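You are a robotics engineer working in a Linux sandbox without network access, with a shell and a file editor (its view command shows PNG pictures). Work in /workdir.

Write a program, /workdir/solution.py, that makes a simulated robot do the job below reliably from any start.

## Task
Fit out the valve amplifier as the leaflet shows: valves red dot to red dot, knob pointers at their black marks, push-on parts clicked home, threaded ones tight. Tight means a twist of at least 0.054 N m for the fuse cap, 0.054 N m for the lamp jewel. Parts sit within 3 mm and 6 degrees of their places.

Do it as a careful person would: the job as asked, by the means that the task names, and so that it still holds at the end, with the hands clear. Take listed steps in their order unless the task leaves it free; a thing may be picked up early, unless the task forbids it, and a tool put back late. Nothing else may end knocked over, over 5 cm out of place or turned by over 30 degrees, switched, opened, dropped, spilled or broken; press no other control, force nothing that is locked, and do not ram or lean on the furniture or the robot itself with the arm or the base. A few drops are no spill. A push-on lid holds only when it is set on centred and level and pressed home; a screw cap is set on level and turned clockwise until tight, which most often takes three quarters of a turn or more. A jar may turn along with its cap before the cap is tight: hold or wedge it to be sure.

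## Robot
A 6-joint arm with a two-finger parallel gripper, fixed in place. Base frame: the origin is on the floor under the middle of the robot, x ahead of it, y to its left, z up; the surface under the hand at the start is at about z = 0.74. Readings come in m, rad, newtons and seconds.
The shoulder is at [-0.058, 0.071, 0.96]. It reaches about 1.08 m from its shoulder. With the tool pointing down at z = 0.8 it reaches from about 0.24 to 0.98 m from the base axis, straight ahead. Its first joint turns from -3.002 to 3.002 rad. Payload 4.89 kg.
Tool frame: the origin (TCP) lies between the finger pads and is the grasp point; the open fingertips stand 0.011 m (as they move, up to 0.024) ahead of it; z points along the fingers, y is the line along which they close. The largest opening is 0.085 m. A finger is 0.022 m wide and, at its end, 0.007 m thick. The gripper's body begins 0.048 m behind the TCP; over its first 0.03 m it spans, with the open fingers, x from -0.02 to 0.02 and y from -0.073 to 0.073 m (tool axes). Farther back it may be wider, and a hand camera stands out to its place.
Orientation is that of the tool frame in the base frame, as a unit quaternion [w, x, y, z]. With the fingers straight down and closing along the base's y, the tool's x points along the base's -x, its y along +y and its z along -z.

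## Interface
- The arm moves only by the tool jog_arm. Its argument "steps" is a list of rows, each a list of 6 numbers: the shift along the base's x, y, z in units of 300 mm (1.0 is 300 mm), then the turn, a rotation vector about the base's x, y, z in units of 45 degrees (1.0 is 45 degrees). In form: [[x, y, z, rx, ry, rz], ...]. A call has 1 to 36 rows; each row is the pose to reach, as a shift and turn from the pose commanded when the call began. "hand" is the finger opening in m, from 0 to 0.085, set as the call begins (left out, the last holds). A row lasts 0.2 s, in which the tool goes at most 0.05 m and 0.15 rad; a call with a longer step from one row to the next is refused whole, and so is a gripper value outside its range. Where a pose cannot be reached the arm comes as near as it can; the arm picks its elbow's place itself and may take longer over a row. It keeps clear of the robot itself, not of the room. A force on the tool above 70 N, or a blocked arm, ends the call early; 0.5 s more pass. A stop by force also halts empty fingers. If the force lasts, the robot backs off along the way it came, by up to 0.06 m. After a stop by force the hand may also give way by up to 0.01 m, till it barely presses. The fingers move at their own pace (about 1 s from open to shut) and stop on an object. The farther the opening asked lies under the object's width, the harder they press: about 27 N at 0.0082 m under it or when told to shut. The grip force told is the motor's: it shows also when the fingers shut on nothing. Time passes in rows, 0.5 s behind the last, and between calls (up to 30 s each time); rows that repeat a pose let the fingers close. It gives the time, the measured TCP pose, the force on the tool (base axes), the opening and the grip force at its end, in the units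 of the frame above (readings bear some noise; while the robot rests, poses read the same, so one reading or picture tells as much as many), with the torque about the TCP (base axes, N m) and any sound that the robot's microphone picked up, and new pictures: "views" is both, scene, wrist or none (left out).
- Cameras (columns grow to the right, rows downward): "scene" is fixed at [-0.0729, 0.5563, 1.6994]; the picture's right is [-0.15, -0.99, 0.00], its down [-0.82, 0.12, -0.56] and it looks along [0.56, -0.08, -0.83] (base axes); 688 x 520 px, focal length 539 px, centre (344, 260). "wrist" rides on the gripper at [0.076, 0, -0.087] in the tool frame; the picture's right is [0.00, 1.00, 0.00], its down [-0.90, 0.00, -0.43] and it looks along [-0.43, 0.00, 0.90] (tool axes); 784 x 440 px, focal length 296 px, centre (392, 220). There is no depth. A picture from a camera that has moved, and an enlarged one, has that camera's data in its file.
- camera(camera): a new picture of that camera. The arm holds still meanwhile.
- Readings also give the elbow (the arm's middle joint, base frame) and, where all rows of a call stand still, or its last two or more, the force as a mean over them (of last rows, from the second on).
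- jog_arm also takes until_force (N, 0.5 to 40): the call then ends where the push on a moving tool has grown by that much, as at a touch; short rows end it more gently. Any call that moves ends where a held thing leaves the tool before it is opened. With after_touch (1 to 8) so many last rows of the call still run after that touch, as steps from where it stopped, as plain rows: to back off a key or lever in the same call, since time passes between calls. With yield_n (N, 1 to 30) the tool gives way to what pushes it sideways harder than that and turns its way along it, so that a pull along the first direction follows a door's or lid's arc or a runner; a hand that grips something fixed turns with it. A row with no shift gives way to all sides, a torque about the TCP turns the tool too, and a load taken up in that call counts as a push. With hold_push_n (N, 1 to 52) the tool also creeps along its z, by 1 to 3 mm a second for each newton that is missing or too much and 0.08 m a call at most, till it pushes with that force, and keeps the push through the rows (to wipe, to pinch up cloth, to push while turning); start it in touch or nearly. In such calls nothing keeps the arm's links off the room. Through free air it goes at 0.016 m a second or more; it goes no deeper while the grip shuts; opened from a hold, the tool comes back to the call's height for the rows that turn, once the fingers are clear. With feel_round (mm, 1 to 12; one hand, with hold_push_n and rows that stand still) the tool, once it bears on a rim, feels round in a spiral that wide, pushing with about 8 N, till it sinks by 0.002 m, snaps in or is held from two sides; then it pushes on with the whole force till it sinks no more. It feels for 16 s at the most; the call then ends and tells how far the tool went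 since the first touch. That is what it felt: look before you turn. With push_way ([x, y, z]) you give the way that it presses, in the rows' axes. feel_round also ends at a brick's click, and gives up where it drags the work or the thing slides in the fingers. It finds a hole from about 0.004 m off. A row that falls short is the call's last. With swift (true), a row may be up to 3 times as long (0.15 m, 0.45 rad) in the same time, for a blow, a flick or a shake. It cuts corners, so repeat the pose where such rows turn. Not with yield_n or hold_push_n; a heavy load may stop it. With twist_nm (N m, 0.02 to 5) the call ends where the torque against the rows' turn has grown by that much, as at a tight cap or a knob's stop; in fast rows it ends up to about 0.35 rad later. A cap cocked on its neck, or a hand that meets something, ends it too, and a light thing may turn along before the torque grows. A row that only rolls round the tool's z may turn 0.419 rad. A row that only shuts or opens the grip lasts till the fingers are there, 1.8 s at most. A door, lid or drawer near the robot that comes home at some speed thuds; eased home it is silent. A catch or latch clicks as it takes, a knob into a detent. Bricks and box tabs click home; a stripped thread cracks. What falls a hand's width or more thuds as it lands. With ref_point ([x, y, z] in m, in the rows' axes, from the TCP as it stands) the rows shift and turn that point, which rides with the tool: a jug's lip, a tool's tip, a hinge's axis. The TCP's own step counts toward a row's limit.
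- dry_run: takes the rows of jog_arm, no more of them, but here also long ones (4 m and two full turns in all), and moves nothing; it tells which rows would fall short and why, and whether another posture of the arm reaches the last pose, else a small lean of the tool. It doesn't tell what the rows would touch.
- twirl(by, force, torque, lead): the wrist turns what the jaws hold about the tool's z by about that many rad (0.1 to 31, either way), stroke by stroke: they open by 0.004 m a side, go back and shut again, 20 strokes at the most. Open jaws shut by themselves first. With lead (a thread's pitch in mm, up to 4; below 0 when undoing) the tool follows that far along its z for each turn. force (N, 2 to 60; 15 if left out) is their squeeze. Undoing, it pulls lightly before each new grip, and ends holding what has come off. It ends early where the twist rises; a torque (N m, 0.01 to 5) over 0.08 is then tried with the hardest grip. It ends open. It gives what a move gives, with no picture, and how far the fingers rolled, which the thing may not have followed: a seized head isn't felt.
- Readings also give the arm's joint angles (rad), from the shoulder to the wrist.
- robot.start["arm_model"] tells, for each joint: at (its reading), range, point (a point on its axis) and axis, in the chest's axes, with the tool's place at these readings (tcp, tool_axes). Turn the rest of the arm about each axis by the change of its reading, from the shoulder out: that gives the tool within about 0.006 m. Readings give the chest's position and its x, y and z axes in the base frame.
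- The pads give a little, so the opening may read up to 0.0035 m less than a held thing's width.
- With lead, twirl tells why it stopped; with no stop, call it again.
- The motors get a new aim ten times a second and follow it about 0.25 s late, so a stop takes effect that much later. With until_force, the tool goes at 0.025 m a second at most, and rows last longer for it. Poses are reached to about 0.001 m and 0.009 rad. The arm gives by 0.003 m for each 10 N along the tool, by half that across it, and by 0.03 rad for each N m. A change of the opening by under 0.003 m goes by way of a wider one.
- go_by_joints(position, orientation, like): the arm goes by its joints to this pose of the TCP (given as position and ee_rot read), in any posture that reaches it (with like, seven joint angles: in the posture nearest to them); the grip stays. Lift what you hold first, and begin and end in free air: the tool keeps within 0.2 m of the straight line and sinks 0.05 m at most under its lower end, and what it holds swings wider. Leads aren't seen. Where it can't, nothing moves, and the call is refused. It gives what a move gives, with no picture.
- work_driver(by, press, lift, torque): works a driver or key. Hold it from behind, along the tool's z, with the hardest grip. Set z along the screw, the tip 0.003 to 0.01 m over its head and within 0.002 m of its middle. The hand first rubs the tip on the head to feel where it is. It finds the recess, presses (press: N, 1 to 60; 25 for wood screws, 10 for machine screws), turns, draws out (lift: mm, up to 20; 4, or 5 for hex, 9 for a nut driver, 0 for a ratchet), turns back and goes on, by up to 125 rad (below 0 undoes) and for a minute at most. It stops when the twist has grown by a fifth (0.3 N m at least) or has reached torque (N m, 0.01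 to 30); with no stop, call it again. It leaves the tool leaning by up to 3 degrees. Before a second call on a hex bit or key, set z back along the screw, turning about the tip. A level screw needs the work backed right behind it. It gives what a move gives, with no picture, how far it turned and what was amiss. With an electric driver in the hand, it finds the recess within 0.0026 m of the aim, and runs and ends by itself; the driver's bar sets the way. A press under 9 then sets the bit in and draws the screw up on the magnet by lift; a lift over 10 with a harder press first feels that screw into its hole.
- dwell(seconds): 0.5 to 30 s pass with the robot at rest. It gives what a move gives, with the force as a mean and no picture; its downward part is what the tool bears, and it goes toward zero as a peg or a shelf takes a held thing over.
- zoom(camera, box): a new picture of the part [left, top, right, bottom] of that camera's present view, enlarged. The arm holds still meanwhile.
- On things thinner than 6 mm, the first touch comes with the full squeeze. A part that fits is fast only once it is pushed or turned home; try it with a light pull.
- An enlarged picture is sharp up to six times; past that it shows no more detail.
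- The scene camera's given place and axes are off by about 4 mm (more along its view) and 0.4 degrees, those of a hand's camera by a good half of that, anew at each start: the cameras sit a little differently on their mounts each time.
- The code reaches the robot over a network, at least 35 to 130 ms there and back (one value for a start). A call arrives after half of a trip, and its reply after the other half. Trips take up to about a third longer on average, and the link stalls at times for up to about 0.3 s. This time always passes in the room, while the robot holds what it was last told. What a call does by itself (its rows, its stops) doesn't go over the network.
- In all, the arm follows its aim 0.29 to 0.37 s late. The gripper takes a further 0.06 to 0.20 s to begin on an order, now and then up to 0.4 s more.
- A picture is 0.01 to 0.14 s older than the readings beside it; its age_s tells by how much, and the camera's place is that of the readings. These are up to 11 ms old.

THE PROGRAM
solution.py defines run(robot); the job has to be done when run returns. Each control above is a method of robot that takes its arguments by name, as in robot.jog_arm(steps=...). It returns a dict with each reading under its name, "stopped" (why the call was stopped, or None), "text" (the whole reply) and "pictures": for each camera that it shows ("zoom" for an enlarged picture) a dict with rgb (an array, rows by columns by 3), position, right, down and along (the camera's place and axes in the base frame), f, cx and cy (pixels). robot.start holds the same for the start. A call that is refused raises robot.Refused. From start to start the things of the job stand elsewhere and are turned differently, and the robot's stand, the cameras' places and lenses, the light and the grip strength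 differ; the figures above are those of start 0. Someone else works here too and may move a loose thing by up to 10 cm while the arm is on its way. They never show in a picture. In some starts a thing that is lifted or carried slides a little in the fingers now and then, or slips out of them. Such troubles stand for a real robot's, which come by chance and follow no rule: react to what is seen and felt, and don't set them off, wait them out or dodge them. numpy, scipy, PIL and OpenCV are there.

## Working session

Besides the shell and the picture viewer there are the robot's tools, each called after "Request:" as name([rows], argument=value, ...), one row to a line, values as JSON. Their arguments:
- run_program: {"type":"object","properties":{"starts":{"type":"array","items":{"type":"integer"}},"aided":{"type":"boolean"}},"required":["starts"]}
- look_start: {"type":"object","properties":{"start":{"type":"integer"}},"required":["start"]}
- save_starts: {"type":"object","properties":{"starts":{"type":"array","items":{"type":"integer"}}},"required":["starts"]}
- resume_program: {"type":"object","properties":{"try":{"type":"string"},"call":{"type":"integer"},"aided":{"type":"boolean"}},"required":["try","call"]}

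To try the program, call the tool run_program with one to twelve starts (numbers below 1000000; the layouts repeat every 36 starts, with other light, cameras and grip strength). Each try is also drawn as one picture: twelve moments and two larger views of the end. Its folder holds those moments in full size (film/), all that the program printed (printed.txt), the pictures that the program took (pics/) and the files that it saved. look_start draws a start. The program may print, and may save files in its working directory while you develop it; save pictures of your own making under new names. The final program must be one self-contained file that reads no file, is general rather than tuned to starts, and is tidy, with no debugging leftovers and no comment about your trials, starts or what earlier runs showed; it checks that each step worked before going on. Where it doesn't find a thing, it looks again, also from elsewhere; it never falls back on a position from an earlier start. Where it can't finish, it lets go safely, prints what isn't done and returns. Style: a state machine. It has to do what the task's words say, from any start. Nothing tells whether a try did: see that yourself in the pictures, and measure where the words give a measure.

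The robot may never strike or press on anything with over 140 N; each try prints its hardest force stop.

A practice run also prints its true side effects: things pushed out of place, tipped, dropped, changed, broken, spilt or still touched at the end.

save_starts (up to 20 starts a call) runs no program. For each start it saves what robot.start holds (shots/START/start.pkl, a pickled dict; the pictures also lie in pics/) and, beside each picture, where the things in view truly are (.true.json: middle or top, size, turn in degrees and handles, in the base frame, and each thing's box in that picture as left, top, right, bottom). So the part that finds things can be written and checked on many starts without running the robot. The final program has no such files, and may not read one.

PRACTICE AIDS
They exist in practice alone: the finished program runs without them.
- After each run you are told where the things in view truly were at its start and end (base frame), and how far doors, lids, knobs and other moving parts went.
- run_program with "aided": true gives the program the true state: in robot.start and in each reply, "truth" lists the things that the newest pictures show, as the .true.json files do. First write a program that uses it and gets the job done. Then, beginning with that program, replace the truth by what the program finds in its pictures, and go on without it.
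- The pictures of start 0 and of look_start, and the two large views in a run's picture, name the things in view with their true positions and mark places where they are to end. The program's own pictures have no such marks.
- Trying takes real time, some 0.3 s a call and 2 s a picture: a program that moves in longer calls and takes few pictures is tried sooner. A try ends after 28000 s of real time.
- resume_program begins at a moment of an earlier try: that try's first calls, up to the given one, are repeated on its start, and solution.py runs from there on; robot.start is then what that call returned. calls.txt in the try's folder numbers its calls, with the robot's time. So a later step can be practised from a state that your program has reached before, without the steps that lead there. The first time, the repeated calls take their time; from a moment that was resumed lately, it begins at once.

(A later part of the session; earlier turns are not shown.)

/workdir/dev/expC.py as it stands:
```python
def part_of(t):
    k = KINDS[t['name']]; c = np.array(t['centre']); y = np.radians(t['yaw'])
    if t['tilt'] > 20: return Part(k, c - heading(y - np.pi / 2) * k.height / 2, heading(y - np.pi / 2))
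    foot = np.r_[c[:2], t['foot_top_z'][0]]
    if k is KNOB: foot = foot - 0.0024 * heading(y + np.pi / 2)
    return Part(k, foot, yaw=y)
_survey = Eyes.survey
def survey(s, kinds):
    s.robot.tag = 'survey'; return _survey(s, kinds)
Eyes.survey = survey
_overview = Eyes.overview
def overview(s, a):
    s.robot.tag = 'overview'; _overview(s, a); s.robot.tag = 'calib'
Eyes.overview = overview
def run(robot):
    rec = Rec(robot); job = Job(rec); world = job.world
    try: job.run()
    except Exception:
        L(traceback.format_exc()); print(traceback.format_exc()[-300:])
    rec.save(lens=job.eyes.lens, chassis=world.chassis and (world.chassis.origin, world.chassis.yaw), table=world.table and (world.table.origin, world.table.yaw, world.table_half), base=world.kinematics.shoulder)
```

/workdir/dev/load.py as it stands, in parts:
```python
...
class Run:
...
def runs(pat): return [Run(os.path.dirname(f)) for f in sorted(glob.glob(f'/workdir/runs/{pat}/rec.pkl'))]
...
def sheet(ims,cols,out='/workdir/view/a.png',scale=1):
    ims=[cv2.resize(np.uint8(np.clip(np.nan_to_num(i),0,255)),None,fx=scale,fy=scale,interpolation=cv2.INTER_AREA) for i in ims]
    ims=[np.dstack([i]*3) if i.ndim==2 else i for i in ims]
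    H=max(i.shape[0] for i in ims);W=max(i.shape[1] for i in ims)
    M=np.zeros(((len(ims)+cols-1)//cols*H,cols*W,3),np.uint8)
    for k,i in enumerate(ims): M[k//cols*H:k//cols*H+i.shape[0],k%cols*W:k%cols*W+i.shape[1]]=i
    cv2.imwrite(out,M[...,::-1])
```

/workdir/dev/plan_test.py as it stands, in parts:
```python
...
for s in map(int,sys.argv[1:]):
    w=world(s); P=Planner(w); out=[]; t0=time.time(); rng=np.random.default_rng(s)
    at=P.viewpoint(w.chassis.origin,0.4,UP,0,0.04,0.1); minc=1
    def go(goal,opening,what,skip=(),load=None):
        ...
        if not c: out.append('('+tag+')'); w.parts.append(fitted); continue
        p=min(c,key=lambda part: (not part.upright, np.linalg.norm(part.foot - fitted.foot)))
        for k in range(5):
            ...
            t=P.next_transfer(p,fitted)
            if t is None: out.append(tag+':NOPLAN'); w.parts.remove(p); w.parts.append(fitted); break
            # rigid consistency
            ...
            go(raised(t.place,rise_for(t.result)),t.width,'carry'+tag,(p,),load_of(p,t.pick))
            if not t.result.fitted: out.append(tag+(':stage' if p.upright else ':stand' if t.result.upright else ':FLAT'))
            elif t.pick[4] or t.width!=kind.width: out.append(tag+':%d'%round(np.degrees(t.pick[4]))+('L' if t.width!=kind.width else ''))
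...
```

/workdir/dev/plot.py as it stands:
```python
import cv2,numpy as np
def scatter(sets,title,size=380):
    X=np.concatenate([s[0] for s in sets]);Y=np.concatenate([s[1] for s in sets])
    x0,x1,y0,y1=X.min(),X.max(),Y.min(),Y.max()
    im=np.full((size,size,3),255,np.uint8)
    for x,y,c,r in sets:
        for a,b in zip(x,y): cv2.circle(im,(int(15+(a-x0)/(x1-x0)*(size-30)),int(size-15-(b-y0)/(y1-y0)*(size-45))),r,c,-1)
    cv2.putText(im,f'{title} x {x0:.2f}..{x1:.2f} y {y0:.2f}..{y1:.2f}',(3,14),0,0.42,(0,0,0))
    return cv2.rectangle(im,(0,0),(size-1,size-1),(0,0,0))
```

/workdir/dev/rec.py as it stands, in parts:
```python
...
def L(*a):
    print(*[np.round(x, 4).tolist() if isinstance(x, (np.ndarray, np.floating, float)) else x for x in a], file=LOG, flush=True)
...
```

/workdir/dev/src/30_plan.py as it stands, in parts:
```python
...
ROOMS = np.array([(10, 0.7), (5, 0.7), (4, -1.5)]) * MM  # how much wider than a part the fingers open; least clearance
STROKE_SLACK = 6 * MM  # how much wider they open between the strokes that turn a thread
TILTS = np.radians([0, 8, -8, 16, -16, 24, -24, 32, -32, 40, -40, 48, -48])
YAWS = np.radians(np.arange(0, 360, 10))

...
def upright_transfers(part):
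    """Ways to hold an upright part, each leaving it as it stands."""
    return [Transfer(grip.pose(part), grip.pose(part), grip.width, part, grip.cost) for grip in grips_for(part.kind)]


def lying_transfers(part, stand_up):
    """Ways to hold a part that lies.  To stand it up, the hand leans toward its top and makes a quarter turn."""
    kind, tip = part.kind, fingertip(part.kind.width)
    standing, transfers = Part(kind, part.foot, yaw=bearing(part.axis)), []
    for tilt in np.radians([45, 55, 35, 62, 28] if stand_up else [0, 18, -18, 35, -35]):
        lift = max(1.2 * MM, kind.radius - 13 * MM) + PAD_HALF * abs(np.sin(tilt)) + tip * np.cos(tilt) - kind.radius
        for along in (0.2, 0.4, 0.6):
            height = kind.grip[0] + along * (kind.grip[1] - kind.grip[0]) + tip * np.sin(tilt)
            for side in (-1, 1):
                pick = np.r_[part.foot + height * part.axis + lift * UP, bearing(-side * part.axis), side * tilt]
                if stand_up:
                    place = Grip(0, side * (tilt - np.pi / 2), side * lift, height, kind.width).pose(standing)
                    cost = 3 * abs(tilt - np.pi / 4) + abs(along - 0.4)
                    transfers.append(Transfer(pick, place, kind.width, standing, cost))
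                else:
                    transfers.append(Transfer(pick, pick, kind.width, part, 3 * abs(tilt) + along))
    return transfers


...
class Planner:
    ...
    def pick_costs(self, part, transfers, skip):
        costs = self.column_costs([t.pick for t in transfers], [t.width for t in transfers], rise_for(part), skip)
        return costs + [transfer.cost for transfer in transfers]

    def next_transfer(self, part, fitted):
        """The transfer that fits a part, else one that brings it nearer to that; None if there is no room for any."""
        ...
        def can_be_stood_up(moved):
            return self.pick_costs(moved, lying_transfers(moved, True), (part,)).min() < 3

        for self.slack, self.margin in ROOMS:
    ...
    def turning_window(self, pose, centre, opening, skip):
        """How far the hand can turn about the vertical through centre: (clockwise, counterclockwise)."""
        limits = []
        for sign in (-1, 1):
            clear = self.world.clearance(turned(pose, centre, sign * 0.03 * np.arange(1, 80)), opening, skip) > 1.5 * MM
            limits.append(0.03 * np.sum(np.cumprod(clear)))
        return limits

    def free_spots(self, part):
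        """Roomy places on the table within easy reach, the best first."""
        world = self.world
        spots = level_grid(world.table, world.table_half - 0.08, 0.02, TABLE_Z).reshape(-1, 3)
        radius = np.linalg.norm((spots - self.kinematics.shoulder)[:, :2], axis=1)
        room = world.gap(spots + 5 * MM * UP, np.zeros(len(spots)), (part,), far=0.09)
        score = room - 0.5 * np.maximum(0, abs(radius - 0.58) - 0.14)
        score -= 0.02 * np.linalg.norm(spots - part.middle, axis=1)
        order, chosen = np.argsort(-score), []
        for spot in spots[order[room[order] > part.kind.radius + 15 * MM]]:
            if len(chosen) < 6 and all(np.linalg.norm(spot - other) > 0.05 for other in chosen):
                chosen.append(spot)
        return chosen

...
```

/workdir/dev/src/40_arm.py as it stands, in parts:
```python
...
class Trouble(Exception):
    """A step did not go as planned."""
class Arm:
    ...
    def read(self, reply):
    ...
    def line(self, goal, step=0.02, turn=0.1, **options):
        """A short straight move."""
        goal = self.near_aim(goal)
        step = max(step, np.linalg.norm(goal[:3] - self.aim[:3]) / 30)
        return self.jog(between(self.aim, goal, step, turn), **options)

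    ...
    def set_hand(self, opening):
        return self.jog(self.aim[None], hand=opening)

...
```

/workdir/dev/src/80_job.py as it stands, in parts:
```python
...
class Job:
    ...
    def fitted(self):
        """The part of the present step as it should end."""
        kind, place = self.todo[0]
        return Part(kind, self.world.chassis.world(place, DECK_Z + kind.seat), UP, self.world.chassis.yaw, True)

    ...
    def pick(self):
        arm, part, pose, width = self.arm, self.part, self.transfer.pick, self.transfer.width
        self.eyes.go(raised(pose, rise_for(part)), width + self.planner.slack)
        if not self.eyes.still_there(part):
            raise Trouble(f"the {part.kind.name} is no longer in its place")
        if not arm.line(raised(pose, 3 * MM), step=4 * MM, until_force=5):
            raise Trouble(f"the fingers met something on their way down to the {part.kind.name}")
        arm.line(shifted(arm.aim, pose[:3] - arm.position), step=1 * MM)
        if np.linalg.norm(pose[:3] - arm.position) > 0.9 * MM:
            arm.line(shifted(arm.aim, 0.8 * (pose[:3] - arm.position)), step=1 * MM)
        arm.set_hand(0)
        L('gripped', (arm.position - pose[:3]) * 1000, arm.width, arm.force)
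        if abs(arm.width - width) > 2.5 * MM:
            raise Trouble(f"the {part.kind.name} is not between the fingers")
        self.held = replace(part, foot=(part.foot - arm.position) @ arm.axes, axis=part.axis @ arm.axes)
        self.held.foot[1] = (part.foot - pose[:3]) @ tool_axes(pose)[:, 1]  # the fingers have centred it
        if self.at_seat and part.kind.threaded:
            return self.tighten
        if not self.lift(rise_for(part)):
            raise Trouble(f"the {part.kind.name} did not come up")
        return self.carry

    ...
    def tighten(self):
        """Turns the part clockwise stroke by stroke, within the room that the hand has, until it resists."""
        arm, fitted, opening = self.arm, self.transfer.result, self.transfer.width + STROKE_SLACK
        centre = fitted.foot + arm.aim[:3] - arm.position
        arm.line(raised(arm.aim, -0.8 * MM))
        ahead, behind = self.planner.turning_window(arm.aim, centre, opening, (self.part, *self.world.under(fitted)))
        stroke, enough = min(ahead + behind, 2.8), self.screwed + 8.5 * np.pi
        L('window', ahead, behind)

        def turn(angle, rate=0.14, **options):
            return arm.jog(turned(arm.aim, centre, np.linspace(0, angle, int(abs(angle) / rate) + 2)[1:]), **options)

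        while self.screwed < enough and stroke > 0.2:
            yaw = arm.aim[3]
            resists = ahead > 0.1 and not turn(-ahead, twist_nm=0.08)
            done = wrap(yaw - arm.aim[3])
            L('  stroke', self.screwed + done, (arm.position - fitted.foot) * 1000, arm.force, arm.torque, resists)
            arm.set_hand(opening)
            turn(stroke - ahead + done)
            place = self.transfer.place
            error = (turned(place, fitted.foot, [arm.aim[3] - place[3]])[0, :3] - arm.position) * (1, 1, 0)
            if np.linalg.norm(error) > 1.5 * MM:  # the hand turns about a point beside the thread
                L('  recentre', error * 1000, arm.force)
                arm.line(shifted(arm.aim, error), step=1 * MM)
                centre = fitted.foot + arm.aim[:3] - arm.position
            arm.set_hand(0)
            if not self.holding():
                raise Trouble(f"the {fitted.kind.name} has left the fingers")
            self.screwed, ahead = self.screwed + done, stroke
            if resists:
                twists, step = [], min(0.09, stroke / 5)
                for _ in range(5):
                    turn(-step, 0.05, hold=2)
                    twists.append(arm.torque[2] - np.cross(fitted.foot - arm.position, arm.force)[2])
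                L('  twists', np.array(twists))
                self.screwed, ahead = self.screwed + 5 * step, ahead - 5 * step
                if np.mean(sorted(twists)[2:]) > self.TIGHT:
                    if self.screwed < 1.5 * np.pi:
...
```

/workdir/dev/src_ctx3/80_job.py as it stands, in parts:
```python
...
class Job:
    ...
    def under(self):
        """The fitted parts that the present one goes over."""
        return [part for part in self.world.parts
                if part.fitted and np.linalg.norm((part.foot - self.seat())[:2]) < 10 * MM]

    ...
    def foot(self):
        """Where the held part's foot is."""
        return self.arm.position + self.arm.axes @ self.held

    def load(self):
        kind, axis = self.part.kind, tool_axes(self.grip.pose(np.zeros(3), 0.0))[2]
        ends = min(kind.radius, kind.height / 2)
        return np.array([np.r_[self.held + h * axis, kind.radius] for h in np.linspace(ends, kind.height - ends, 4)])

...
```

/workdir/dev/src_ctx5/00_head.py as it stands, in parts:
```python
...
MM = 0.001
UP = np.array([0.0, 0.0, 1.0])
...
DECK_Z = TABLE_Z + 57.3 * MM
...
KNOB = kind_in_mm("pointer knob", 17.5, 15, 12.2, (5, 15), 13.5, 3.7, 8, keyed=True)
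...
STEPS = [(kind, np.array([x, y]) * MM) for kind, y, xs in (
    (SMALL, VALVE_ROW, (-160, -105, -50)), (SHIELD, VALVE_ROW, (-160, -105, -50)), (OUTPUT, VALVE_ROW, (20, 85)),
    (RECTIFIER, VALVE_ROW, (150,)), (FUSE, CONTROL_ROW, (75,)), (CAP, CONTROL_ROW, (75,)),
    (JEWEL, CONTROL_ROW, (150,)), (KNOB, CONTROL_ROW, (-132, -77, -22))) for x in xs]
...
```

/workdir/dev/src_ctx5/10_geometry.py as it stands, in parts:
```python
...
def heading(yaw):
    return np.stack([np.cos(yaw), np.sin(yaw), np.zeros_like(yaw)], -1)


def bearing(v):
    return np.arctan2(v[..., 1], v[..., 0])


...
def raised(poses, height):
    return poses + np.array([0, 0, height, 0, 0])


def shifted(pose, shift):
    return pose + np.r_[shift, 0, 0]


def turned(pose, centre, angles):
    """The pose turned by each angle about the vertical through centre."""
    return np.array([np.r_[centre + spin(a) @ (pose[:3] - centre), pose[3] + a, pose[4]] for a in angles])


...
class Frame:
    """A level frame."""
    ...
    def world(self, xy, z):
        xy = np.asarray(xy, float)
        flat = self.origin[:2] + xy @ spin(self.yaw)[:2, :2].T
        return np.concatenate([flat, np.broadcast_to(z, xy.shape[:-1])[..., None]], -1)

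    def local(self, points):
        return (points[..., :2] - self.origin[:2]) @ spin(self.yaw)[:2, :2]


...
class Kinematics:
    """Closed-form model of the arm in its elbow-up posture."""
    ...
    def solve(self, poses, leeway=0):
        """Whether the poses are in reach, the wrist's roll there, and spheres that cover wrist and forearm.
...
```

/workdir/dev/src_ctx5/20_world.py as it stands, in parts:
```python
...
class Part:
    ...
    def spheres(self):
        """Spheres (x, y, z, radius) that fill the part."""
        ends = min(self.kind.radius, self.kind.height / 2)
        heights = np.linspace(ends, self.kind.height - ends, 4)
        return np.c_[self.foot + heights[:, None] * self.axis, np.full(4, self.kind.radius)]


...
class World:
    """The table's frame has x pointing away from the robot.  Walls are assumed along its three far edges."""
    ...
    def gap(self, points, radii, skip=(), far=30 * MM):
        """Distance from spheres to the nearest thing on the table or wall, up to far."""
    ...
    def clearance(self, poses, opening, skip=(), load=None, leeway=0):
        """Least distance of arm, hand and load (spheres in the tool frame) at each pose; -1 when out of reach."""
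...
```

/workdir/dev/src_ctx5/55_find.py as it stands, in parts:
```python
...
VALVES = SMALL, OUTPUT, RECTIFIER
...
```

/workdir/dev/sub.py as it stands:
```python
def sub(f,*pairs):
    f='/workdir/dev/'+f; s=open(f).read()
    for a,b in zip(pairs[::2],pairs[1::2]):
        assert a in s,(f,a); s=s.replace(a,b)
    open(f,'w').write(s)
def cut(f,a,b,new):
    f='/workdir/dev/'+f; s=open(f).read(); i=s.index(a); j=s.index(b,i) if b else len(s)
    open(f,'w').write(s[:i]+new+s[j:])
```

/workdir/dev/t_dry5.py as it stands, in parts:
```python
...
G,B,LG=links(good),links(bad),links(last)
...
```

```bash
cd /workdir
cd dev; cat > t_236.py <<'E'
from load import *
np.set_printoptions(precision=3,suppress=True,linewidth=200)
r=Run('/workdir/runs/026_start236'); st=pickle.load(open('/workdir/shots/236/start.pkl','rb'))
w=World(Kinematics(st)); w.table,w.table_half,w.chassis=r.table,r.half,r.chassis; P=Planner(w)
print(r.table,r.half)
p=Part(KNOB,np.array([-0.007,-0.6875,0.74]),yaw=0.4712); w.parts=[p]; print(w.table.local(p.foot))
for t in upright_transfers(p):
    ok,roll,pts=w.kinematics.solve(t.pick[None]); c=pts[0,1]-w.kinematics.shoulder
    j1=bearing(c)-np.arcsin(0.134/np.hypot(*c[:2]))
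    if j1>-1.9: print(np.degrees(t.pick[3:]).round(),t.width,ok,roll,round(j1,2),w.clearance(np.array([t.pick,raised(t.pick,0.05)]),t.width+0.004,(p,)))
E
python3 t_236.py
cat > t_dry7.py <<'E'
from t_dry5 import *
f=lambda k:(k['j1'],np.sum((k['elbow']-S)*k['A'],1))
sel=B['j1']<-1.6; 
sheet([scatter([(*[x[G['j1']<-1.6] for x in f(G)],(0,170,0),2),(*[x[sel] for x in f(B)],(255,0,0),2)],'lean',800)],1)
E
python3 t_dry7.py
```

```text
Frame(origin=array([ 0.37 , -0.471,  0.74 ]), yaw=np.float64(-0.7902762089871196)) [0.302 0.555]
[-0.111 -0.42 ]
[117.   0.] 0.012199999999999999 [False] [2.378] -1.86 [-1. -1.]
[297.   0.] 0.012199999999999999 [False] [-0.763] -1.86 [-1. -1.]
[117.   8.] 0.012199999999999999 [ True] [2.419] -1.83 [0.005 0.03 ]
[297.  -8.] 0.012199999999999999 [ True] [-0.723] -1.83 [0.005 0.03 ]
[117.  16.] 0.012199999999999999 [ True] [2.466] -1.8 [0.005 0.022]
[297. -16.] 0.012199999999999999 [ True] [-0.676] -1.8 [0.005 0.022]
[117.  24.] 0.012199999999999999 [ True] [2.516] -1.77 [0.005 0.015]
[297. -24.] 0.012199999999999999 [ True] [-0.626] -1.77 [0.005 0.015]
[117.  32.] 0.012199999999999999 [ True] [2.574] -1.74 [0.005 0.008]
[297. -32.] 0.012199999999999999 [ True] [-0.568] -1.74 [0.005 0.008]
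[117.  40.] 0.012199999999999999 [ True] [2.638] -1.72 [-0.008 -0.008]
[297. -40.] 0.012199999999999999 [ True] [-0.504] -1.72 [-0.008 -0.008]
[117.  48.] 0.012199999999999999 [ True] [2.708] -1.71 [-0.026 -0.026]
[297. -48.] 0.012199999999999999 [ True] [-0.434] -1.71 [-0.026 -0.026]
[27.  0.] 0.03 [False] [-2.337] -1.87 [-1. -1.]
[207.   0.] 0.03 [False] [0.805] -1.87 [-1. -1.]
[207.   8.] 0.03 [ True] [0.84] -1.83 [0.005 0.03 ]
[27. -8.] 0.03 [ True] [-2.301] -1.83 [0.005 0.03 ]
[207.  16.] 0.03 [ True] [0.868] -1.78 [0.005 0.03 ]
[ 27. -16.] 0.03 [ True] [-2.274] -1.78 [0.005 0.03 ]
[207.  24.] 0.03 [ True] [0.882] -1.74 [0.005 0.03 ]
[ 27. -24.] 0.03 [ True] [-2.26] -1.74 [0.005 0.03 ]
[207.  32.] 0.03 [ True] [0.887] -1.7 [0.005 0.03 ]
[ 27. -32.] 0.03 [ True] [-2.254] -1.7 [0.005 0.03 ]
[207.  40.] 0.03 [ True] [0.88] -1.66 [0.005 0.03 ]
[ 27. -40.] 0.03 [ True] [-2.262] -1.66 [0.005 0.03 ]
[207.  48.] 0.03 [ True] [0.855] -1.63 [-0.001  0.03 ]
[ 27. -48.] 0.03 [ True] [-2.287] -1.63 [-0.001  0.03 ]
```

View /workdir/view/a.png

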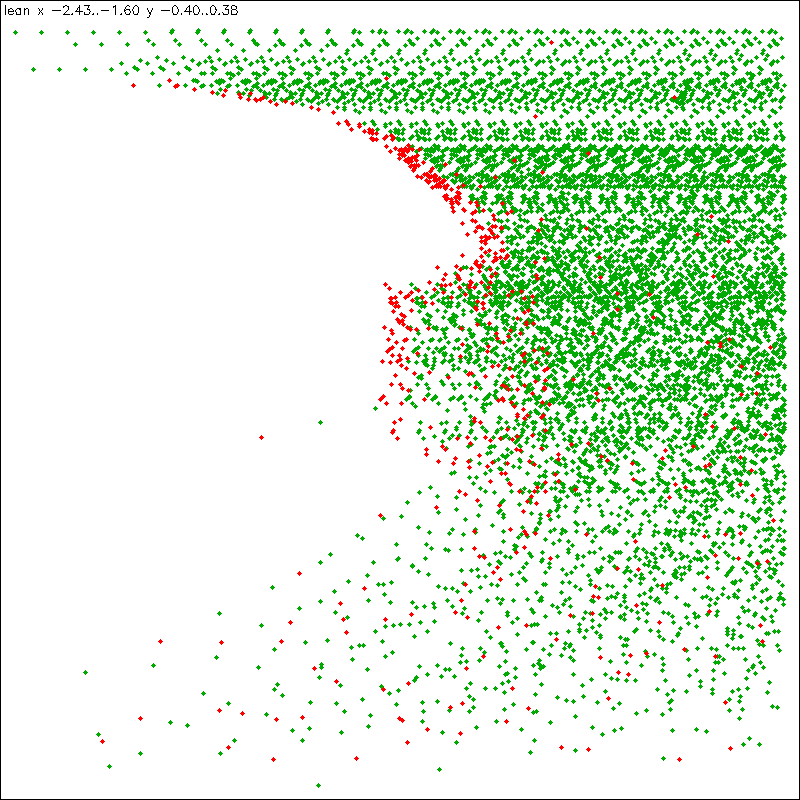

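```bash
cd /workdir/dev; cat > t_236.py <<'E'
from load import *
import time
np.set_printoptions(precision=3,suppress=True,linewidth=200)
r=Run('/workdir/runs/026_start236'); st=pickle.load(open('/workdir/shots/236/start.pkl','rb'))
w=World(Kinematics(st)); w.table,w.table_half,w.chassis=r.table,r.half,r.chassis; P=Planner(w)
w.easel=Frame(np.array([0.677,-0.391,0.74]),np.radians(-50)); w.holders=[Frame(np.array([0.182,-0.7,0]),np.radians(-38)),Frame(np.array([0.491,-0.22,0]),np.radians(-45))]
F=[Part(k,w.chassis.world(xy,DECK_Z+k.seat),UP,w.chassis.yaw,True) for k,xy in STEPS]
p=Part(KNOB,np.array([-0.007,-0.6875,0.74]),yaw=0.4712)
for n in (13,14):
    w.parts=F[:n]+[p]
    for P.slack,P.margin in ROOMS:
        print(n,P.pick_costs(p,upright_transfers(p),(p,)).round(1)); print(P.pick_costs(F[n],upright_transfers(F[n]),(p,)).round(1))
    print(np.array(P.free_spots(p)))
    t0=time.time(); print(P.next_transfer(p,F[n]),time.time()-t0)
E
python3 t_236.py; grep -n "body\|reach" ../runs/026_start236/log.txt | cut -c1-250 | head
```

```text
13 [inf inf 1.1 inf inf 1.1 1.5 inf inf 1.5 1.9 inf inf 1.9 2.3 inf inf 2.3 inf inf inf inf inf inf inf inf inf inf inf 4.1 4.1 inf inf 4.5 4.5 inf inf 4.9 4.9 inf inf 5.3 5.3 inf inf 7.4 7.4 inf inf
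 inf inf inf]
[inf inf inf 1.4 1.4 inf inf 1.8 1.8 inf inf 3.  2.2 inf inf inf 2.6 inf inf inf inf inf inf inf inf inf inf inf inf inf inf inf inf inf inf inf inf inf inf inf inf inf inf inf inf inf inf inf inf
 inf inf inf]
13 [inf inf 1.1 inf inf 1.1 1.5 inf inf 1.5 1.9 inf inf 1.9 2.3 inf inf 2.3 inf inf inf inf inf inf inf inf inf inf inf 4.1 4.1 inf inf 4.5 4.5 inf inf 4.9 4.9 inf inf 5.3 5.3 inf inf 7.4 7.4 inf inf
 inf inf inf]
[inf inf inf 1.4 1.4 inf inf 1.8 1.8 inf inf 3.  2.2 inf inf inf 2.6 inf inf inf inf inf inf inf inf inf inf inf inf inf inf inf inf inf inf inf inf inf inf inf inf inf inf inf inf inf inf inf inf
 inf inf inf]
13 [inf inf 0.9 inf inf 0.9 1.3 inf inf 1.3 1.7 inf inf 1.7 2.2 inf inf 2.2 inf inf inf inf inf inf inf inf inf inf inf 3.9 3.9 inf inf 4.3 4.3 inf inf 4.7 4.7 inf inf 5.2 5.2 inf inf 6.1 6.1 inf inf
 inf inf inf]
[inf inf inf 1.1 1.1 inf inf 1.5 1.5 inf inf 2.2 1.9 inf inf inf 2.3 inf inf inf inf inf inf inf inf inf inf inf inf inf inf inf inf inf inf inf inf inf inf inf inf inf inf inf inf inf inf inf inf
 inf inf inf]
[[-0.013 -0.681  0.74 ]
 [-0.07  -0.681  0.74 ]
 [-0.013 -0.624  0.74 ]
 [-0.07  -0.624  0.74 ]
 [ 0.03  -0.582  0.74 ]
 [-0.041 -0.568  0.74 ]]
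None 23.441322803497314
14 [inf inf 1.1 inf inf 1.1 1.5 inf inf 1.5 1.9 inf inf 1.9 2.3 inf inf 2.3 inf inf inf inf inf inf inf inf inf inf inf 4.1 4.1 inf inf 4.5 4.5 inf inf 4.9 4.9 inf inf 5.3 5.3 inf inf 7.4 7.4 inf inf
 inf inf inf]
[inf inf inf 1.4 1.4 inf inf 1.8 1.8 inf inf inf 2.4 inf inf inf inf inf inf inf inf inf inf inf inf inf inf inf inf inf inf inf inf inf inf inf inf inf inf inf inf inf inf inf inf inf inf inf inf
 inf inf inf]
14 [inf inf 1.1 inf inf 1.1 1.5 inf inf 1.5 1.9 inf inf 1.9 2.3 inf inf 2.3 inf inf inf inf inf inf inf inf inf inf inf 4.1 4.1 inf inf 4.5 4.5 inf inf 4.9 4.9 inf inf 5.3 5.3 inf inf 7.4 7.4 inf inf
 inf inf inf]
[inf inf inf 1.4 1.4 inf inf 1.8 1.8 inf inf inf 2.4 inf inf inf inf inf inf inf inf inf inf inf inf inf inf inf inf inf inf inf inf inf inf inf inf inf inf inf inf inf inf inf inf inf inf inf inf
 inf inf inf]
14 [inf inf 0.9 inf inf 0.9 1.3 inf inf 1.3 1.7 inf inf 1.7 2.2 inf inf 2.2 inf inf inf inf inf inf inf inf inf inf inf 3.9 3.9 inf inf 4.3 4.3 inf inf 4.7 4.7 inf inf 5.2 5.2 inf inf 6.1 6.1 inf inf
 inf inf inf]
[inf inf inf 1.1 1.1 inf inf 1.5 1.5 inf inf 3.5 2.  inf inf inf inf inf inf inf inf inf inf inf inf inf inf inf inf inf inf inf inf inf inf inf inf inf inf inf inf inf inf inf inf inf inf inf inf
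 inf inf inf]
[[-0.013 -0.681  0.74 ]
 [-0.07  -0.681  0.74 ]
 [-0.013 -0.624  0.74 ]
 [-0.07  -0.624  0.74 ]
 [ 0.03  -0.582  0.74 ]
 [-0.041 -0.568  0.74 ]]
None 25.063523292541504
```

```bash
cd /workdir/dev; python3 - <<'E'
from sub import *
cut('src/30_plan.py','        radius = np.linalg.norm((spots - self.kinematics.shoulder)[:, :2], axis=1)\n','        order, chosen =','''        room = world.gap(spots + 5 * MM * UP, np.zeros(len(spots)), (part,), far=0.09)
        ahead = bearing(spots - self.kinematics.shoulder)
        ease = np.mean([self.kinematics.solve(np.c_[spots + 0.05 * UP, ahead + turn, np.full(len(spots), tilt)])[0]
                        for turn in (0, np.pi / 2) for tilt in (-0.7, -0.35, 0.35, 0.7)], 0)
        score = room + 0.15 * ease - 0.02 * np.linalg.norm(spots - part.middle, axis=1)
''')
sub('src/30_plan.py','np.linalg.norm(spot - other) > 0.05','np.linalg.norm(spot - other) > 0.07')
cut('src/80_job.py','            turn(stroke - ahead + done)\n','            arm.set_hand(0)\n','''            turn(stroke - ahead + done, hold=1)
            error = turned(place, fitted.foot, [arm.aim[3] - place[3]])[0, :3] - arm.position
            if np.hypot(*error[:2]) > 2.5 * MM:  # the hand has been turning about a point beside the thread
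                L('  recentre', error * 1000, arm.force)
                arm.line(shifted(arm.aim, error * (1, 1, 0)), step=1 * MM)
                centre = fitted.foot + arm.aim[:3] - arm.position
            self.screwed, ahead = self.screwed + done, stroke
            sink = min(self.screwed / (2 * np.pi), 2.5) * PITCH - error[2]
            if sink > 0.8 * MM:
                arm.line(raised(arm.aim, -sink), step=1 * MM)
''')
sub('src/80_job.py','''                raise Trouble(f"the {fitted.kind.name} has left the fingers")
            self.screwed, ahead = self.screwed + done, stroke
''','''                raise Trouble(f"the {fitted.kind.name} has left the fingers")
''','''        centre = fitted.foot + arm.aim[:3] - arm.position
        arm.line(raised(arm.aim, -0.8 * MM))
''','''        place, centre = self.transfer.place, fitted.foot + arm.aim[:3] - arm.position
        arm.line(raised(arm.aim, -0.8 * MM))
''')
sub('src/30_plan.py','''STROKE_SLACK = 6 * MM  # how much wider they open between the strokes that turn a thread
''','''STROKE_SLACK = 6 * MM  # how much wider they open between the strokes that turn a thread
PITCH = 1 * MM
''')
E
grep -n "^plan\|window" ../runs/026_start270/log.txt | tail -12; python3 t_236.py | tail -8; for d in ../runs/026*; do grep -h "window" $d/log.txt | tr '\n' ' '; echo; done
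```

```text
201:plan True True slack 0.01 [0.2398, -0.5286, 0.8271, 0.2753, 0.0] [0.6465, -0.288, 0.8801, 2.9913, 0.0]
224:plan True True slack 0.01 [0.7192, -0.1955, 0.792, 0.0, 0.0] [0.6298, -0.3826, 0.846, 1.2459, 0.0]
247:plan True True slack 0.01 [0.1989, -0.4084, 0.7709, 0.0, 0.0] [0.6298, -0.3826, 0.8459, 5.4347, 0.0]
261:window 1.23 0.9
282:plan True True slack 0.01 [0.232, -0.7702, 0.7692, 3.8397, 0.4189] [0.6902, -0.3328, 0.8345, 3.1661, 0.4189]
296:window 0.39 0.54
330:plan True True slack 0.01 [0.6862, -0.3329, 0.8321, 4.9115, 0.0] [0.6862, -0.3329, 0.8321, 4.9115, 0.0]
335:window 0.48 1.53
351:plan True True slack 0.01 [0.4576, -0.6816, 0.769, 4.7386, 0.0] [0.4747, -0.5194, 0.83, 2.2935, 0.0]
375:plan True True slack 0.01 [0.2681, -0.661, 0.769, 9.1368, 0.0] [0.5158, -0.4831, 0.83, 5.4337, 0.0]
398:plan False True slack 0.01 [0.1907, -0.6419, 0.7703, 4.7246, 0.1396] [0.181, -0.654, 0.7703, 10.6587, 0.1396]
411:plan True True slack 0.01 [0.1805, -0.6551, 0.7703, 7.5328, -0.1396] [0.5589, -0.4488, 0.8313, 5.4337, -0.1396]
 inf inf inf]
[[ 0.34  -0.668  0.74 ]
 [ 0.383 -0.598  0.74 ]
 [ 0.454 -0.612  0.74 ]
 [ 0.569 -0.104  0.74 ]
 [ 0.626 -0.161  0.74 ]
 [ 0.527 -0.033  0.74 ]]
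Transfer(pick=array([-0.006, -0.69 ,  0.77 ,  2.042,  0.14 ]), place=array([ 0.34 , -0.666,  0.77 ,  4.835,  0.14 ]), width=0.012199999999999999, result=Part(kind=Kind(name='pointer knob', radius=0.0175, height=0.015, width=0.012199999999999999, grip=(0.005, 0.015), rim=0.0135, seat=0.0037, push=8, keyed=True, threaded=False), foot=array([ 0.34 , -0.668,  0.74 ]), axis=array([0., 0., 1.]), yaw=np.float64(3.2637268031909272), fitted=False), cost=np.float64(0.4188790204786391)) 0.31171607971191406
window 1.05 1.05 window 0.84 1.17 
window 1.2 1.62 window 0.51 1.53 
window 1.23 0.9 window 0.39 0.54 window 0.48 1.53 
window 0.96 1.74 window 1.2 1.2 
window 1.02 1.05 window 1.71 0.27 
window 1.53 0.48 window 0.66 1.35 
window 0.87 1.26 window 0.3 1.71 
window 0.69 1.41 window 0.63 1.71 
window 1.05 1.05 window 0.33 1.71 
window 0.69 1.41 window 1.05 1.38 
window 0.66 1.41 window 0.81 1.14 
window 1.59 0.54 window 1.71 0.3 
```

```bash
cd /workdir; grep -h -B3 "left the tool" runs/*/log.txt | cut -c1-200; grep -l "left the tool" runs/*/log.txt; ls -d runs/01[3-7]* runs/020* runs/026* | wc -l; python3 dev/ana2.py '026*' 2>&1 | cut -c1-200 | head -70
```

```text
   hover [531.1866] [558.733]
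gripped [0.1001, -0.1, -0.3289] 0.0291 [-0.13, -0.07, 0.03]
STATE carry valve shield t 435.4 call 194
   call 195 t 438.6 carry heard: thud | stopped in row 13: the held thing left the tool; the commanded pose is now the measured one
--
   hover [337.4513] [375.7069]
gripped [0.4334, 0.6186, -0.5946] 0.012 [0.13, -0.41, 0.18]
STATE carry pointer knob t 1122.9 call 492
   call 493 t 1125.0 carry stopped in row 8: the held thing left the tool; the commanded pose is now the measured one
--
   hover [347.0923] [475.1813]
gripped [0.0, -0.1999, 0.5711] 0.0288 [-0.06, 0.38, -0.18]
STATE carry valve shield t 380.7 call 171
   call 172 t 384.1 carry heard: thud | stopped in row 14: the held thing left the tool; the commanded pose is now the measured one
runs/016_start157/log.txt
runs/020_start242/log.txt
runs/026_start279/log.txt
56
== 026_start236 cal 27 0.0974 !!chassis moved [0.2718, -0.375, 0.7973] -1.972 SURVEY(24v 15/15) ~-8 | smaval L8 F-0* | smaval L14 F-0* | smaval L14 F0* ~8 | valshi L20 F-0* ~8 | valshi L19 F0* | valsh
== 026_start247 cal 28 0.0812 SURVEY(24v 15/15) | smaval L6 F-0* | smaval L6 F0* | smaval L8 F0* | valshi L14 F0* | valshi L20 F0* | valshi L20 F-0* | outval L1 F0* | outval L1 F0* | recval L8 F0* | g
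== 026_start270 cal 27 0.117 !!chassis moved [0.5291, -0.382, 0.7973] 0.723 SURVEY(24v 15/15) | smaval L15 F0* | smaval L8 F-0* V(1.3,-0) !!chassis moved [0.5295, -0.3817, 0.7973] 0.7218 | smaval L14 
== 026_start271 cal 26 0.1221 SURVEY(24v 15/15) | smaval L7 F0* | smaval L14 F0* | smaval L8 F-0* | valshi L19 F-0* | valshi L20 F0* | valshi L0* | outval L14 F0(2.2)* | outval L9 F-0* | recval L6 F-0
== 026_start273 cal 26 0.1166 SURVEY(24v 15/15) ~8 | smaval L6 F0* V(2.1,6) | smaval L14 F-0* ~-8 | smaval L13 F0* ~-8 | smaval L13 F-0* | valshi L19 F0* | valshi L20 F-0* | valshi L20 F-0* | outval L
== 026_start276 cal 28 0.1402 SURVEY(24v 15/15) | smaval L13 F-0* | smaval L6 F0* V(0.4,-3) | smaval L13 F-0* | valshi L17 F-3* | valshi L20 F0* | valshi L20 F0* | outval L6 F0* ~16 | outval L1 F-0* |
== 026_start277 cal 28 0.0793 !!chassis moved [0.7286, -0.0745, 0.7973] -1.5716 SURVEY(23v 15/15) | smaval L7 F-0* !!chassis moved [0.7286, -0.0746, 0.7973] -1.5709 | smaval L13 F-0* | smaval L13 F-0*
== 026_start279 cal 27 0.111 SURVEY(24v 15/15) ~8 | smaval L7 F0* | smaval L6 F-0* | smaval L14 F0* | valshi L20 F-0* | valshi !!: thud | stopped in row 14: th !!TROUBLE the valve shield could not be 
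== 026_start280 cal 25 0.1408 SURVEY(23v 15/15) | smaval L14 F0* | smaval L6 F0* V(1.1,-1) | smaval L14 F0* | valshi L20 F0* | valshi L20 F0* | valshi L0* | outval L1 F0* | outval L12 F0* | recval L8 
== 026_start281 cal 27 0.0774 SURVEY(24v 15/15) ~8 | smaval L13 F0* | smaval L13 F1* | smaval L13 F-0* | valshi L0* !!chassis moved [0.7958, -0.0926, 0.7973] -1.4404 | valshi L0* | valshi L19 F0* | ou
== 026_start282 cal 27 0.2002 SURVEY(22v 15/15) | smaval L14 F-0* | smaval L16 F1* V(1.3,2) | smaval L8 F1* | valshi L19 F0* | valshi L20 F-0(1.6)* | valshi L19 F-0* | outval L9 F-0* | outval L13 F0(2
== 026_start291 cal 28 0.1203 SURVEY(24v 15/15) | smaval L6 F0* V(1.6,-1) | smaval L8 F0* | smaval L14 F0* | valshi L19 F0* !!chassis moved [0.396, -0.5187, 0.7973] -2.4019 | valshi L14 F0* | valshi L
```

```bash
cd /workdir; grep -B8 -A22 "left the tool" runs/016_start157/log.txt | cut -c1-200; cat dev/ana2.py
```

```text
STATE measure valve shield t 417.9 call 186
   quality valve shield 1.1074999570846558 0.0
STATE plan valve shield t 420.9 call 188
plan True True width 0.029 [0.0327, 0.5822, 0.7912, 1.9199, 0.0] [0.267, 0.8545, 0.8532, 0.2879, 0.0]
STATE pick valve shield t 420.9 call 188
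   hover [531.1866] [558.733]
gripped [0.1001, -0.1, -0.3289] 0.0291 [-0.13, -0.07, 0.03]
STATE carry valve shield t 435.4 call 194
   call 195 t 438.6 carry heard: thud | stopped in row 13: the held thing left the tool; the commanded pose is now the measured one
TROUBLE the valve shield could not be carried
STATE recover valve shield t 438.6 call 195
STATE choose valve shield t 444.2 call 198
   chassis [[-0.0346, -0.1534], [-0.0421, -0.1833], [-0.029, -0.153], [0.017, -0.03]]
   found rectifier valve [0.5007, 0.5226, 0.756] True 11017.207 8740.1594
   found output valve [0.449, 0.6665, 0.746] False 3943.5225 3491.2804
   found pointer knob [0.5425, 0.567, 0.74] False 2121.1388 2121.1388
   found pointer knob [0.612, 0.8095, 0.74] False 1969.6588 1969.6588
   found pointer knob [0.457, 0.8715, 0.74] False 1668.4628 1668.4628
   found valve shield [0.0475, 0.5315, 0.74] False 1633.0219 1670.4738
   found output valve [0.4495, 0.728, 0.746] False 1494.8148 1661.354
   found valve shield [0.085, 0.646, 0.74] False 1083.7151 1285.5723
   found fuse cap [0.541, 0.621, 0.74] False 822.59 882.3314
   found lamp jewel [0.521, 0.476, 0.74] False 377.9796 168.4193
   found glass fuse [-0.1465, 0.6989, 0.744] False 109.5465 161.4853
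survey 23 2 11 11
STATE measure valve shield t 579.0 call 257
   quality valve shield 1.1360000371932983 0.0
STATE plan valve shield t 607.5 call 259
plan True True width 0.029 [0.0859, 0.6454, 0.7912, 2.9671, 0.0] [0.267, 0.8545, 0.8532, 0.2879, 0.0]
STATE pick valve shield t 607.5 call 259
   hover [281.2158] [562.4316]
import glob,re,sys,numpy as np
# compact per-part summary of the logs of the new Job
for f in sorted(glob.glob(f'runs/{sys.argv[1]}/log.txt')):
    out='== '+f.split('/')[1]; name=None
    for l in open(f):
        w=l.split()
        def vec(): return eval(re.search(r'\[.*?\]',l)[0])
        if l.startswith('calibration'): out+=f' cal {w[1]} {w[2]}'
        elif l.startswith('survey'): out+=f' SURVEY({w[1]}v {w[3]}/{w[4]})'
        elif l.startswith('STATE pick'): out+=' | '+''.join(x[:3] for x in w[2:4])
        elif l.startswith('plan'):
            v=re.findall(r'\[.*?\]',l); t=np.degrees(eval(v[1])[4]); pre=('' if w[1]=='True' else '~stage' if w[2]=='True' else '~flat')+(f'~{t:.0f}' if abs(t)>1 else ''); out+=' '+pre if pre else ''
        elif l.startswith('  lowered'): out+=f' L{vec()[2]:.0f}'+('*' if 'snap' in l else '')
        elif l.startswith('  felt'): v=vec(); out+=f" F{'' if w[1]=='True' else '!NO'}{v[2]:.0f}"+(f'({np.hypot(*v[:2]):.1f})' if np.hypot(*v[:2])>1.6 else '')+('*' if 'snap' in l else '')
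        elif l.startswith('  stroke') and 'True' in l: out+=f' T{float(w[1]):.1f}'
        elif l.startswith('  twists'): out+=f':{np.mean(sorted(vec())[2:]):.2f}'
        elif l.startswith('verify'):
            v=vec(); y=float(w[-1]); out+=f' V({np.hypot(*v[:2]):.1f},{y:.0f})' if np.hypot(*v[:2])>1 or abs(y)>2 else ''
        elif l.startswith('TROUBLE') or 'chassis moved' in l or 'Error' in l: out+=' !!'+l.strip()[:70]
        elif 'heard' in l and 'call' in l and re.search('thud|crack|crash|break|shatter',l): out+=' !!'+l.split('heard')[1][:30].strip()
        elif l.startswith('STATE finish'): out+=f' DONE t={w[-3]}'
    print(out)
```

```bash
cd /workdir/dev; python3 - <<'E'
from sub import *
sub('src/80_job.py','''        ahead, behind = self.planner.turning_window(arm.aim, centre, opening, (self.part, *self.world.under(fitted)))
''','''        skip = self.part, *self.world.under(fitted)
        ahead, behind = self.planner.turning_window(raised(arm.aim, -1.5 * PITCH), centre, opening, skip)
''')
s=open('plan_test.py').read()
s=s.replace("    w=world(s); P=Planner(w); out=[]; t0=time.time(); rng=np.random.default_rng(s)\n","""    w=world(s%36); P=Planner(w); out=[]; t0=time.time(); rng=np.random.default_rng(s)
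    if s>=36:
        w.table.origin=w.table.origin+rng.normal(0,0.003,3)*(1,1,0); w.table_half=w.table_half+rng.normal(0,0.003,2)
        for p in [p for p in w.parts if p.foot[2]<0.742 or not p.upright]:
            if rng.uniform()<0.35:
                for _ in range(50):
                    q=replace(p,foot=p.foot+heading(rng.uniform(0,7))*rng.uniform(0.04,0.1),yaw=p.yaw+rng.normal(0,0.4))
                    if p.kind in VALVES and rng.uniform()<0.3: q=replace(q,foot=np.r_[q.foot[:2],0.74+p.kind.radius],axis=heading(rng.uniform(0,7)))
                    sp=q.spheres()
                    if w.gap(sp[:,:3],sp[:,3],(p,)).min()>0.018 and np.all(abs(w.table.local(sp[:,:3]))<w.table_half-0.03): p.foot,p.yaw,p.axis=q.foot,q.yaw,q.axis; break
""").replace("p=min(c,key=lambda part: (not part.upright, np.linalg.norm(part.foot - fitted.foot)))","p=min(c,key=lambda part: (not part.upright, np.linalg.norm(part.foot - fitted.foot)+rng.uniform(0,0.2)*(s>=36)))")
s=s.replace("out.append(tag+':NOPLAN')","out.append(tag+':NOPLAN'+str((p.upright,p.foot.round(3).tolist(),w.table.local(p.foot).round(3).tolist())))")
open('plan_test.py','w').write(s)
E
./build.sh dev/rec.py dev/expC.py; (timeout 550 python3 plan_test.py $(seq 36 71) > /tmp/l1.txt 2>&1 &  timeout 550 python3 plan_test.py $(seq 72 107) > /tmp/l2.txt 2>&1; wait); cat /tmp/l1.txt /tmp/l2.txt | wc -l;  cat /tmp/l1.txt /tmp/l2.txt | grep "NO\|LOOP\|tight\|slow\|Error" | sed -E 's/ [a-z]{3}:-?[0-9]+L?//g; s/ \([a-z]+\)//g'
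```

```text
1806 solution.py
72
37 7s rev:stand tight:hoverpok:2.6 tight:carrypok:2.6 pok:stage
53 11s rev:FLAT tight:hoverrev:2.2 rev:stand
68 17s rev:FLAT tight:hoverrev:1.8 rev:stand pok:stage pok:stage
71 12s rev:stand tight:hoverpok:2.6 tight:carrypok:2.6
73 8s smv:stand rev:stand pok:stage tight:hoverpok:2.4 tight:carrypok:2.4
77 10s tight:hoverpok:3.0 tight:carrypok:2.6 pok:stage
80 11s smv:FLAT smv:stand ouv:NOPLAN(np.True_, [1.019, -0.555, 0.74], [0.133, -0.392]) pok:stage pok:stage
81 10s pok:NOPLAN(np.True_, [1.032, 0.416, 0.74], [0.187, -0.28])
86 15s smv:FLAT smv:FLAT smv:FLAT smv:FLAT smv:FLAT LOOP pok:stage
89 9s tight:hoverrev:2.8 rev:stand pok:NOPLAN(np.True_, [0.946, -0.466, 0.74], [0.057, -0.44])
95 16s smv:FLAT smv:FLAT smv:FLAT smv:FLAT smv:FLAT LOOP
96 11s ouv:FLAT ouv:stand tight:hoverpok:2.3
101 18s smv:FLAT smv:stand slow:hoverlaj:3
105 19s slow:carryouv:2 slow:carryrev:3 pok:stage
```

```bash
cd /workdir/dev; sed -e 's/^            if not t.result.fitted: out.append/            if not p.upright: print(p.foot.round(3),p.axis.round(2),P.slack,P.pick_costs(p,lying_transfers(p,True),(p,)).round(1),np.array(P.free_spots(p)).round(2)[:,:2].tolist())\n&/' plan_test.py > /tmp/pt.py; cp /tmp/pt.py pt_tmp.py; python3 pt_tmp.py 86 95 | cut -c1-400
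```

```text
[0.359 0.629 0.75 ] [-0.74  0.68  0.  ] 0.01 [inf inf inf inf inf inf inf inf inf inf inf inf inf inf inf inf inf inf
 inf inf inf inf inf inf inf inf inf inf inf inf] [[0.37, 0.65], [0.35, 0.58], [0.44, 0.63], [0.42, 0.56], [0.38, 0.49], [0.14, 0.65]]
[0.352 0.627 0.75 ] [0.54 0.84 0.  ] 0.01 [inf inf inf inf inf inf inf inf inf inf inf inf inf inf inf inf inf inf
 inf inf inf inf inf inf 2.9 inf 2.7 inf 2.9 inf] [[0.37, 0.65], [0.44, 0.63], [0.38, 0.58], [0.45, 0.56], [0.39, 0.51], [0.14, 0.65]]
[0.352 0.627 0.75 ] [0.54 0.84 0.  ] 0.01 [inf inf inf inf inf inf inf inf inf inf inf inf inf inf inf inf inf inf
 inf inf inf inf inf inf 2.9 inf 2.7 inf 2.9 inf] [[0.37, 0.65], [0.44, 0.63], [0.38, 0.58], [0.45, 0.56], [0.39, 0.51], [0.14, 0.65]]
[0.352 0.627 0.75 ] [0.54 0.84 0.  ] 0.01 [inf inf inf inf inf inf inf inf inf inf inf inf inf inf inf inf inf inf
 inf inf inf inf inf inf 2.9 inf 2.7 inf 2.9 inf] [[0.37, 0.65], [0.44, 0.63], [0.38, 0.58], [0.45, 0.56], [0.39, 0.51], [0.14, 0.65]]
[0.352 0.627 0.75 ] [0.54 0.84 0.  ] 0.01 [inf inf inf inf inf inf inf inf inf inf inf inf inf inf inf inf inf inf
 inf inf inf inf inf inf 2.9 inf 2.7 inf 2.9 inf] [[0.37, 0.65], [0.44, 0.63], [0.38, 0.58], [0.45, 0.56], [0.39, 0.51], [0.14, 0.65]]
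86 17s smv:8 smv:FLAT smv:FLAT smv:FLAT smv:FLAT smv:FLAT LOOP vas:8 pok:-8 pok:stage
[ 0.56  -0.175  0.75 ] [-0.94 -0.35  0.  ] 0.01 [inf inf inf inf inf inf inf inf inf inf inf inf inf inf inf inf inf inf
 inf inf inf inf inf inf inf inf inf inf inf inf] [[0.52, -0.04], [0.52, 0.04], [0.32, -0.44], [0.32, -0.52], [0.32, -0.6], [0.46, 0.0]]
[ 0.503 -0.02   0.75 ] [ 0.77 -0.64  0.  ] 0.01 [inf inf inf inf inf inf inf inf inf inf inf inf inf inf inf inf inf inf
 inf inf inf inf inf inf 2.9 inf 2.7 inf 2.9 inf] [[0.52, -0.04], [0.52, 0.04], [0.32, -0.44], [0.32, -0.52], [0.32, -0.6], [0.46, 0.0]]
[ 0.503 -0.02   0.75 ] [ 0.77 -0.64  0.  ] 0.01 [inf inf inf inf inf inf inf inf inf inf inf inf inf inf inf inf inf inf
 inf inf inf inf inf inf 2.9 inf 2.7 inf 2.9 inf] [[0.52, -0.04], [0.52, 0.04], [0.32, -0.44], [0.32, -0.52], [0.32, -0.6], [0.46, 0.0]]
[ 0.503 -0.02   0.75 ] [ 0.77 -0.64  0.  ] 0.01 [inf inf inf inf inf inf inf inf inf inf inf inf inf inf inf inf inf inf
 inf inf inf inf inf inf 2.9 inf 2.7 inf 2.9 inf] [[0.52, -0.04], [0.52, 0.04], [0.32, -0.44], [0.32, -0.52], [0.32, -0.6], [0.46, 0.0]]
[ 0.503 -0.02   0.75 ] [ 0.77 -0.64  0.  ] 0.01 [inf inf inf inf inf inf inf inf inf inf inf inf inf inf inf inf inf inf
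 inf inf inf inf inf inf 2.9 inf 2.7 inf 2.9 inf] [[0.52, -0.04], [0.52, 0.04], [0.32, -0.44], [0.32, -0.52], [0.32, -0.6], [0.46, 0.0]]
95 14s smv:FLAT smv:FLAT smv:FLAT smv:FLAT smv:FLAT LOOP ouv:8 (glf)
```

```bash
cd /workdir/dev; rm pt_tmp.py; python3 - <<'E'
from sub import *
sub('src/30_plan.py','''            return self.pick_costs(moved, lying_transfers(moved, True), (part,)).min() < 3
''','''            return self.pick_costs(moved, lying_transfers(moved, True)[:6], (part,)).min() < 3
''','''def lying_transfers(part, stand_up):
    """Ways to hold a part that lies.  To stand it up, the hand leans toward its top and makes a quarter turn."""
''','''def lying_transfers(part, stand_up):
    """Ways to hold a part that lies, the six best first.

    To stand it up, the hand leans toward the part's top and makes a quarter turn.
    """
''')
E
./build.sh dev/rec.py dev/expC.py; (timeout 570 python3 plan_test.py $(seq 0 35) 86 95 80 101 > /tmp/l1.txt 2>&1 &  timeout 570 python3 plan_test.py $(seq 108 143) > /tmp/l2.txt 2>&1; wait); cat /tmp/l1.txt /tmp/l2.txt | wc -l;  cat /tmp/l1.txt /tmp/l2.txt | grep "NO\|LOOP\|FLAT\|slow\|Error" | sed -E 's/ [a-z]{3}:-?[0-9]+L?//g; s/ \([a-z]+\)//g'
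```

```text
1809 solution.py
76
7 16s smv:stand rev:stand pok:stage slow:carrypok:3
11 10s rev:FLAT rev:stand
13 15s rev:stand pok:stage slow:carrypok:2
20 11s rev:FLAT rev:stand pok:stage
32 12s rev:FLAT rev:stand pok:stage pok:stage
86 9s smv:FLAT smv:stand pok:stage
95 7s smv:FLAT smv:stand
80 10s smv:FLAT smv:stand ouv:NOPLAN(np.True_, [1.019, -0.555, 0.74], [0.133, -0.392]) pok:stage pok:stage
101 11s smv:FLAT smv:stand
109 12s ouv:FLAT ouv:stand rev:stand
115 16s smv:stand rev:stand pok:stage slow:carrypok:3
116 11s ouv:NOPLAN(np.True_, [1.018, -0.517, 0.74], [0.137, -0.356]) pok:stage pok:stage
117 10s smv:stand pok:NOPLAN(np.True_, [1.042, 0.474, 0.74], [0.235, -0.248])
119 11s smv:stand rev:FLAT rev:stand tight:hoverpok:2.3 tight:carrypok:2.3
120 14s ouv:FLAT tight:hoverouv:3.0 ouv:stand
123 14s smv:FLAT smv:stand rev:stand pok:stage pok:stage pok:stage
128 13s rev:FLAT rev:stand tight:hoverfuc:1.9 tight:carryfuc:1.4 pok:stage pok:stage
133 10s smv:FLAT smv:stand smv:FLAT smv:stand rev:stand pok:stage
134 11s smv:FLAT smv:stand
135 9s smv:FLAT smv:stand
140 14s ouv:FLAT ouv:stand rev:FLAT rev:stand pok:stage pok:stage pok:stage
141 11s pok:NOPLAN(np.True_, [1.072, 0.448, 0.74], [0.192, -0.386])
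```

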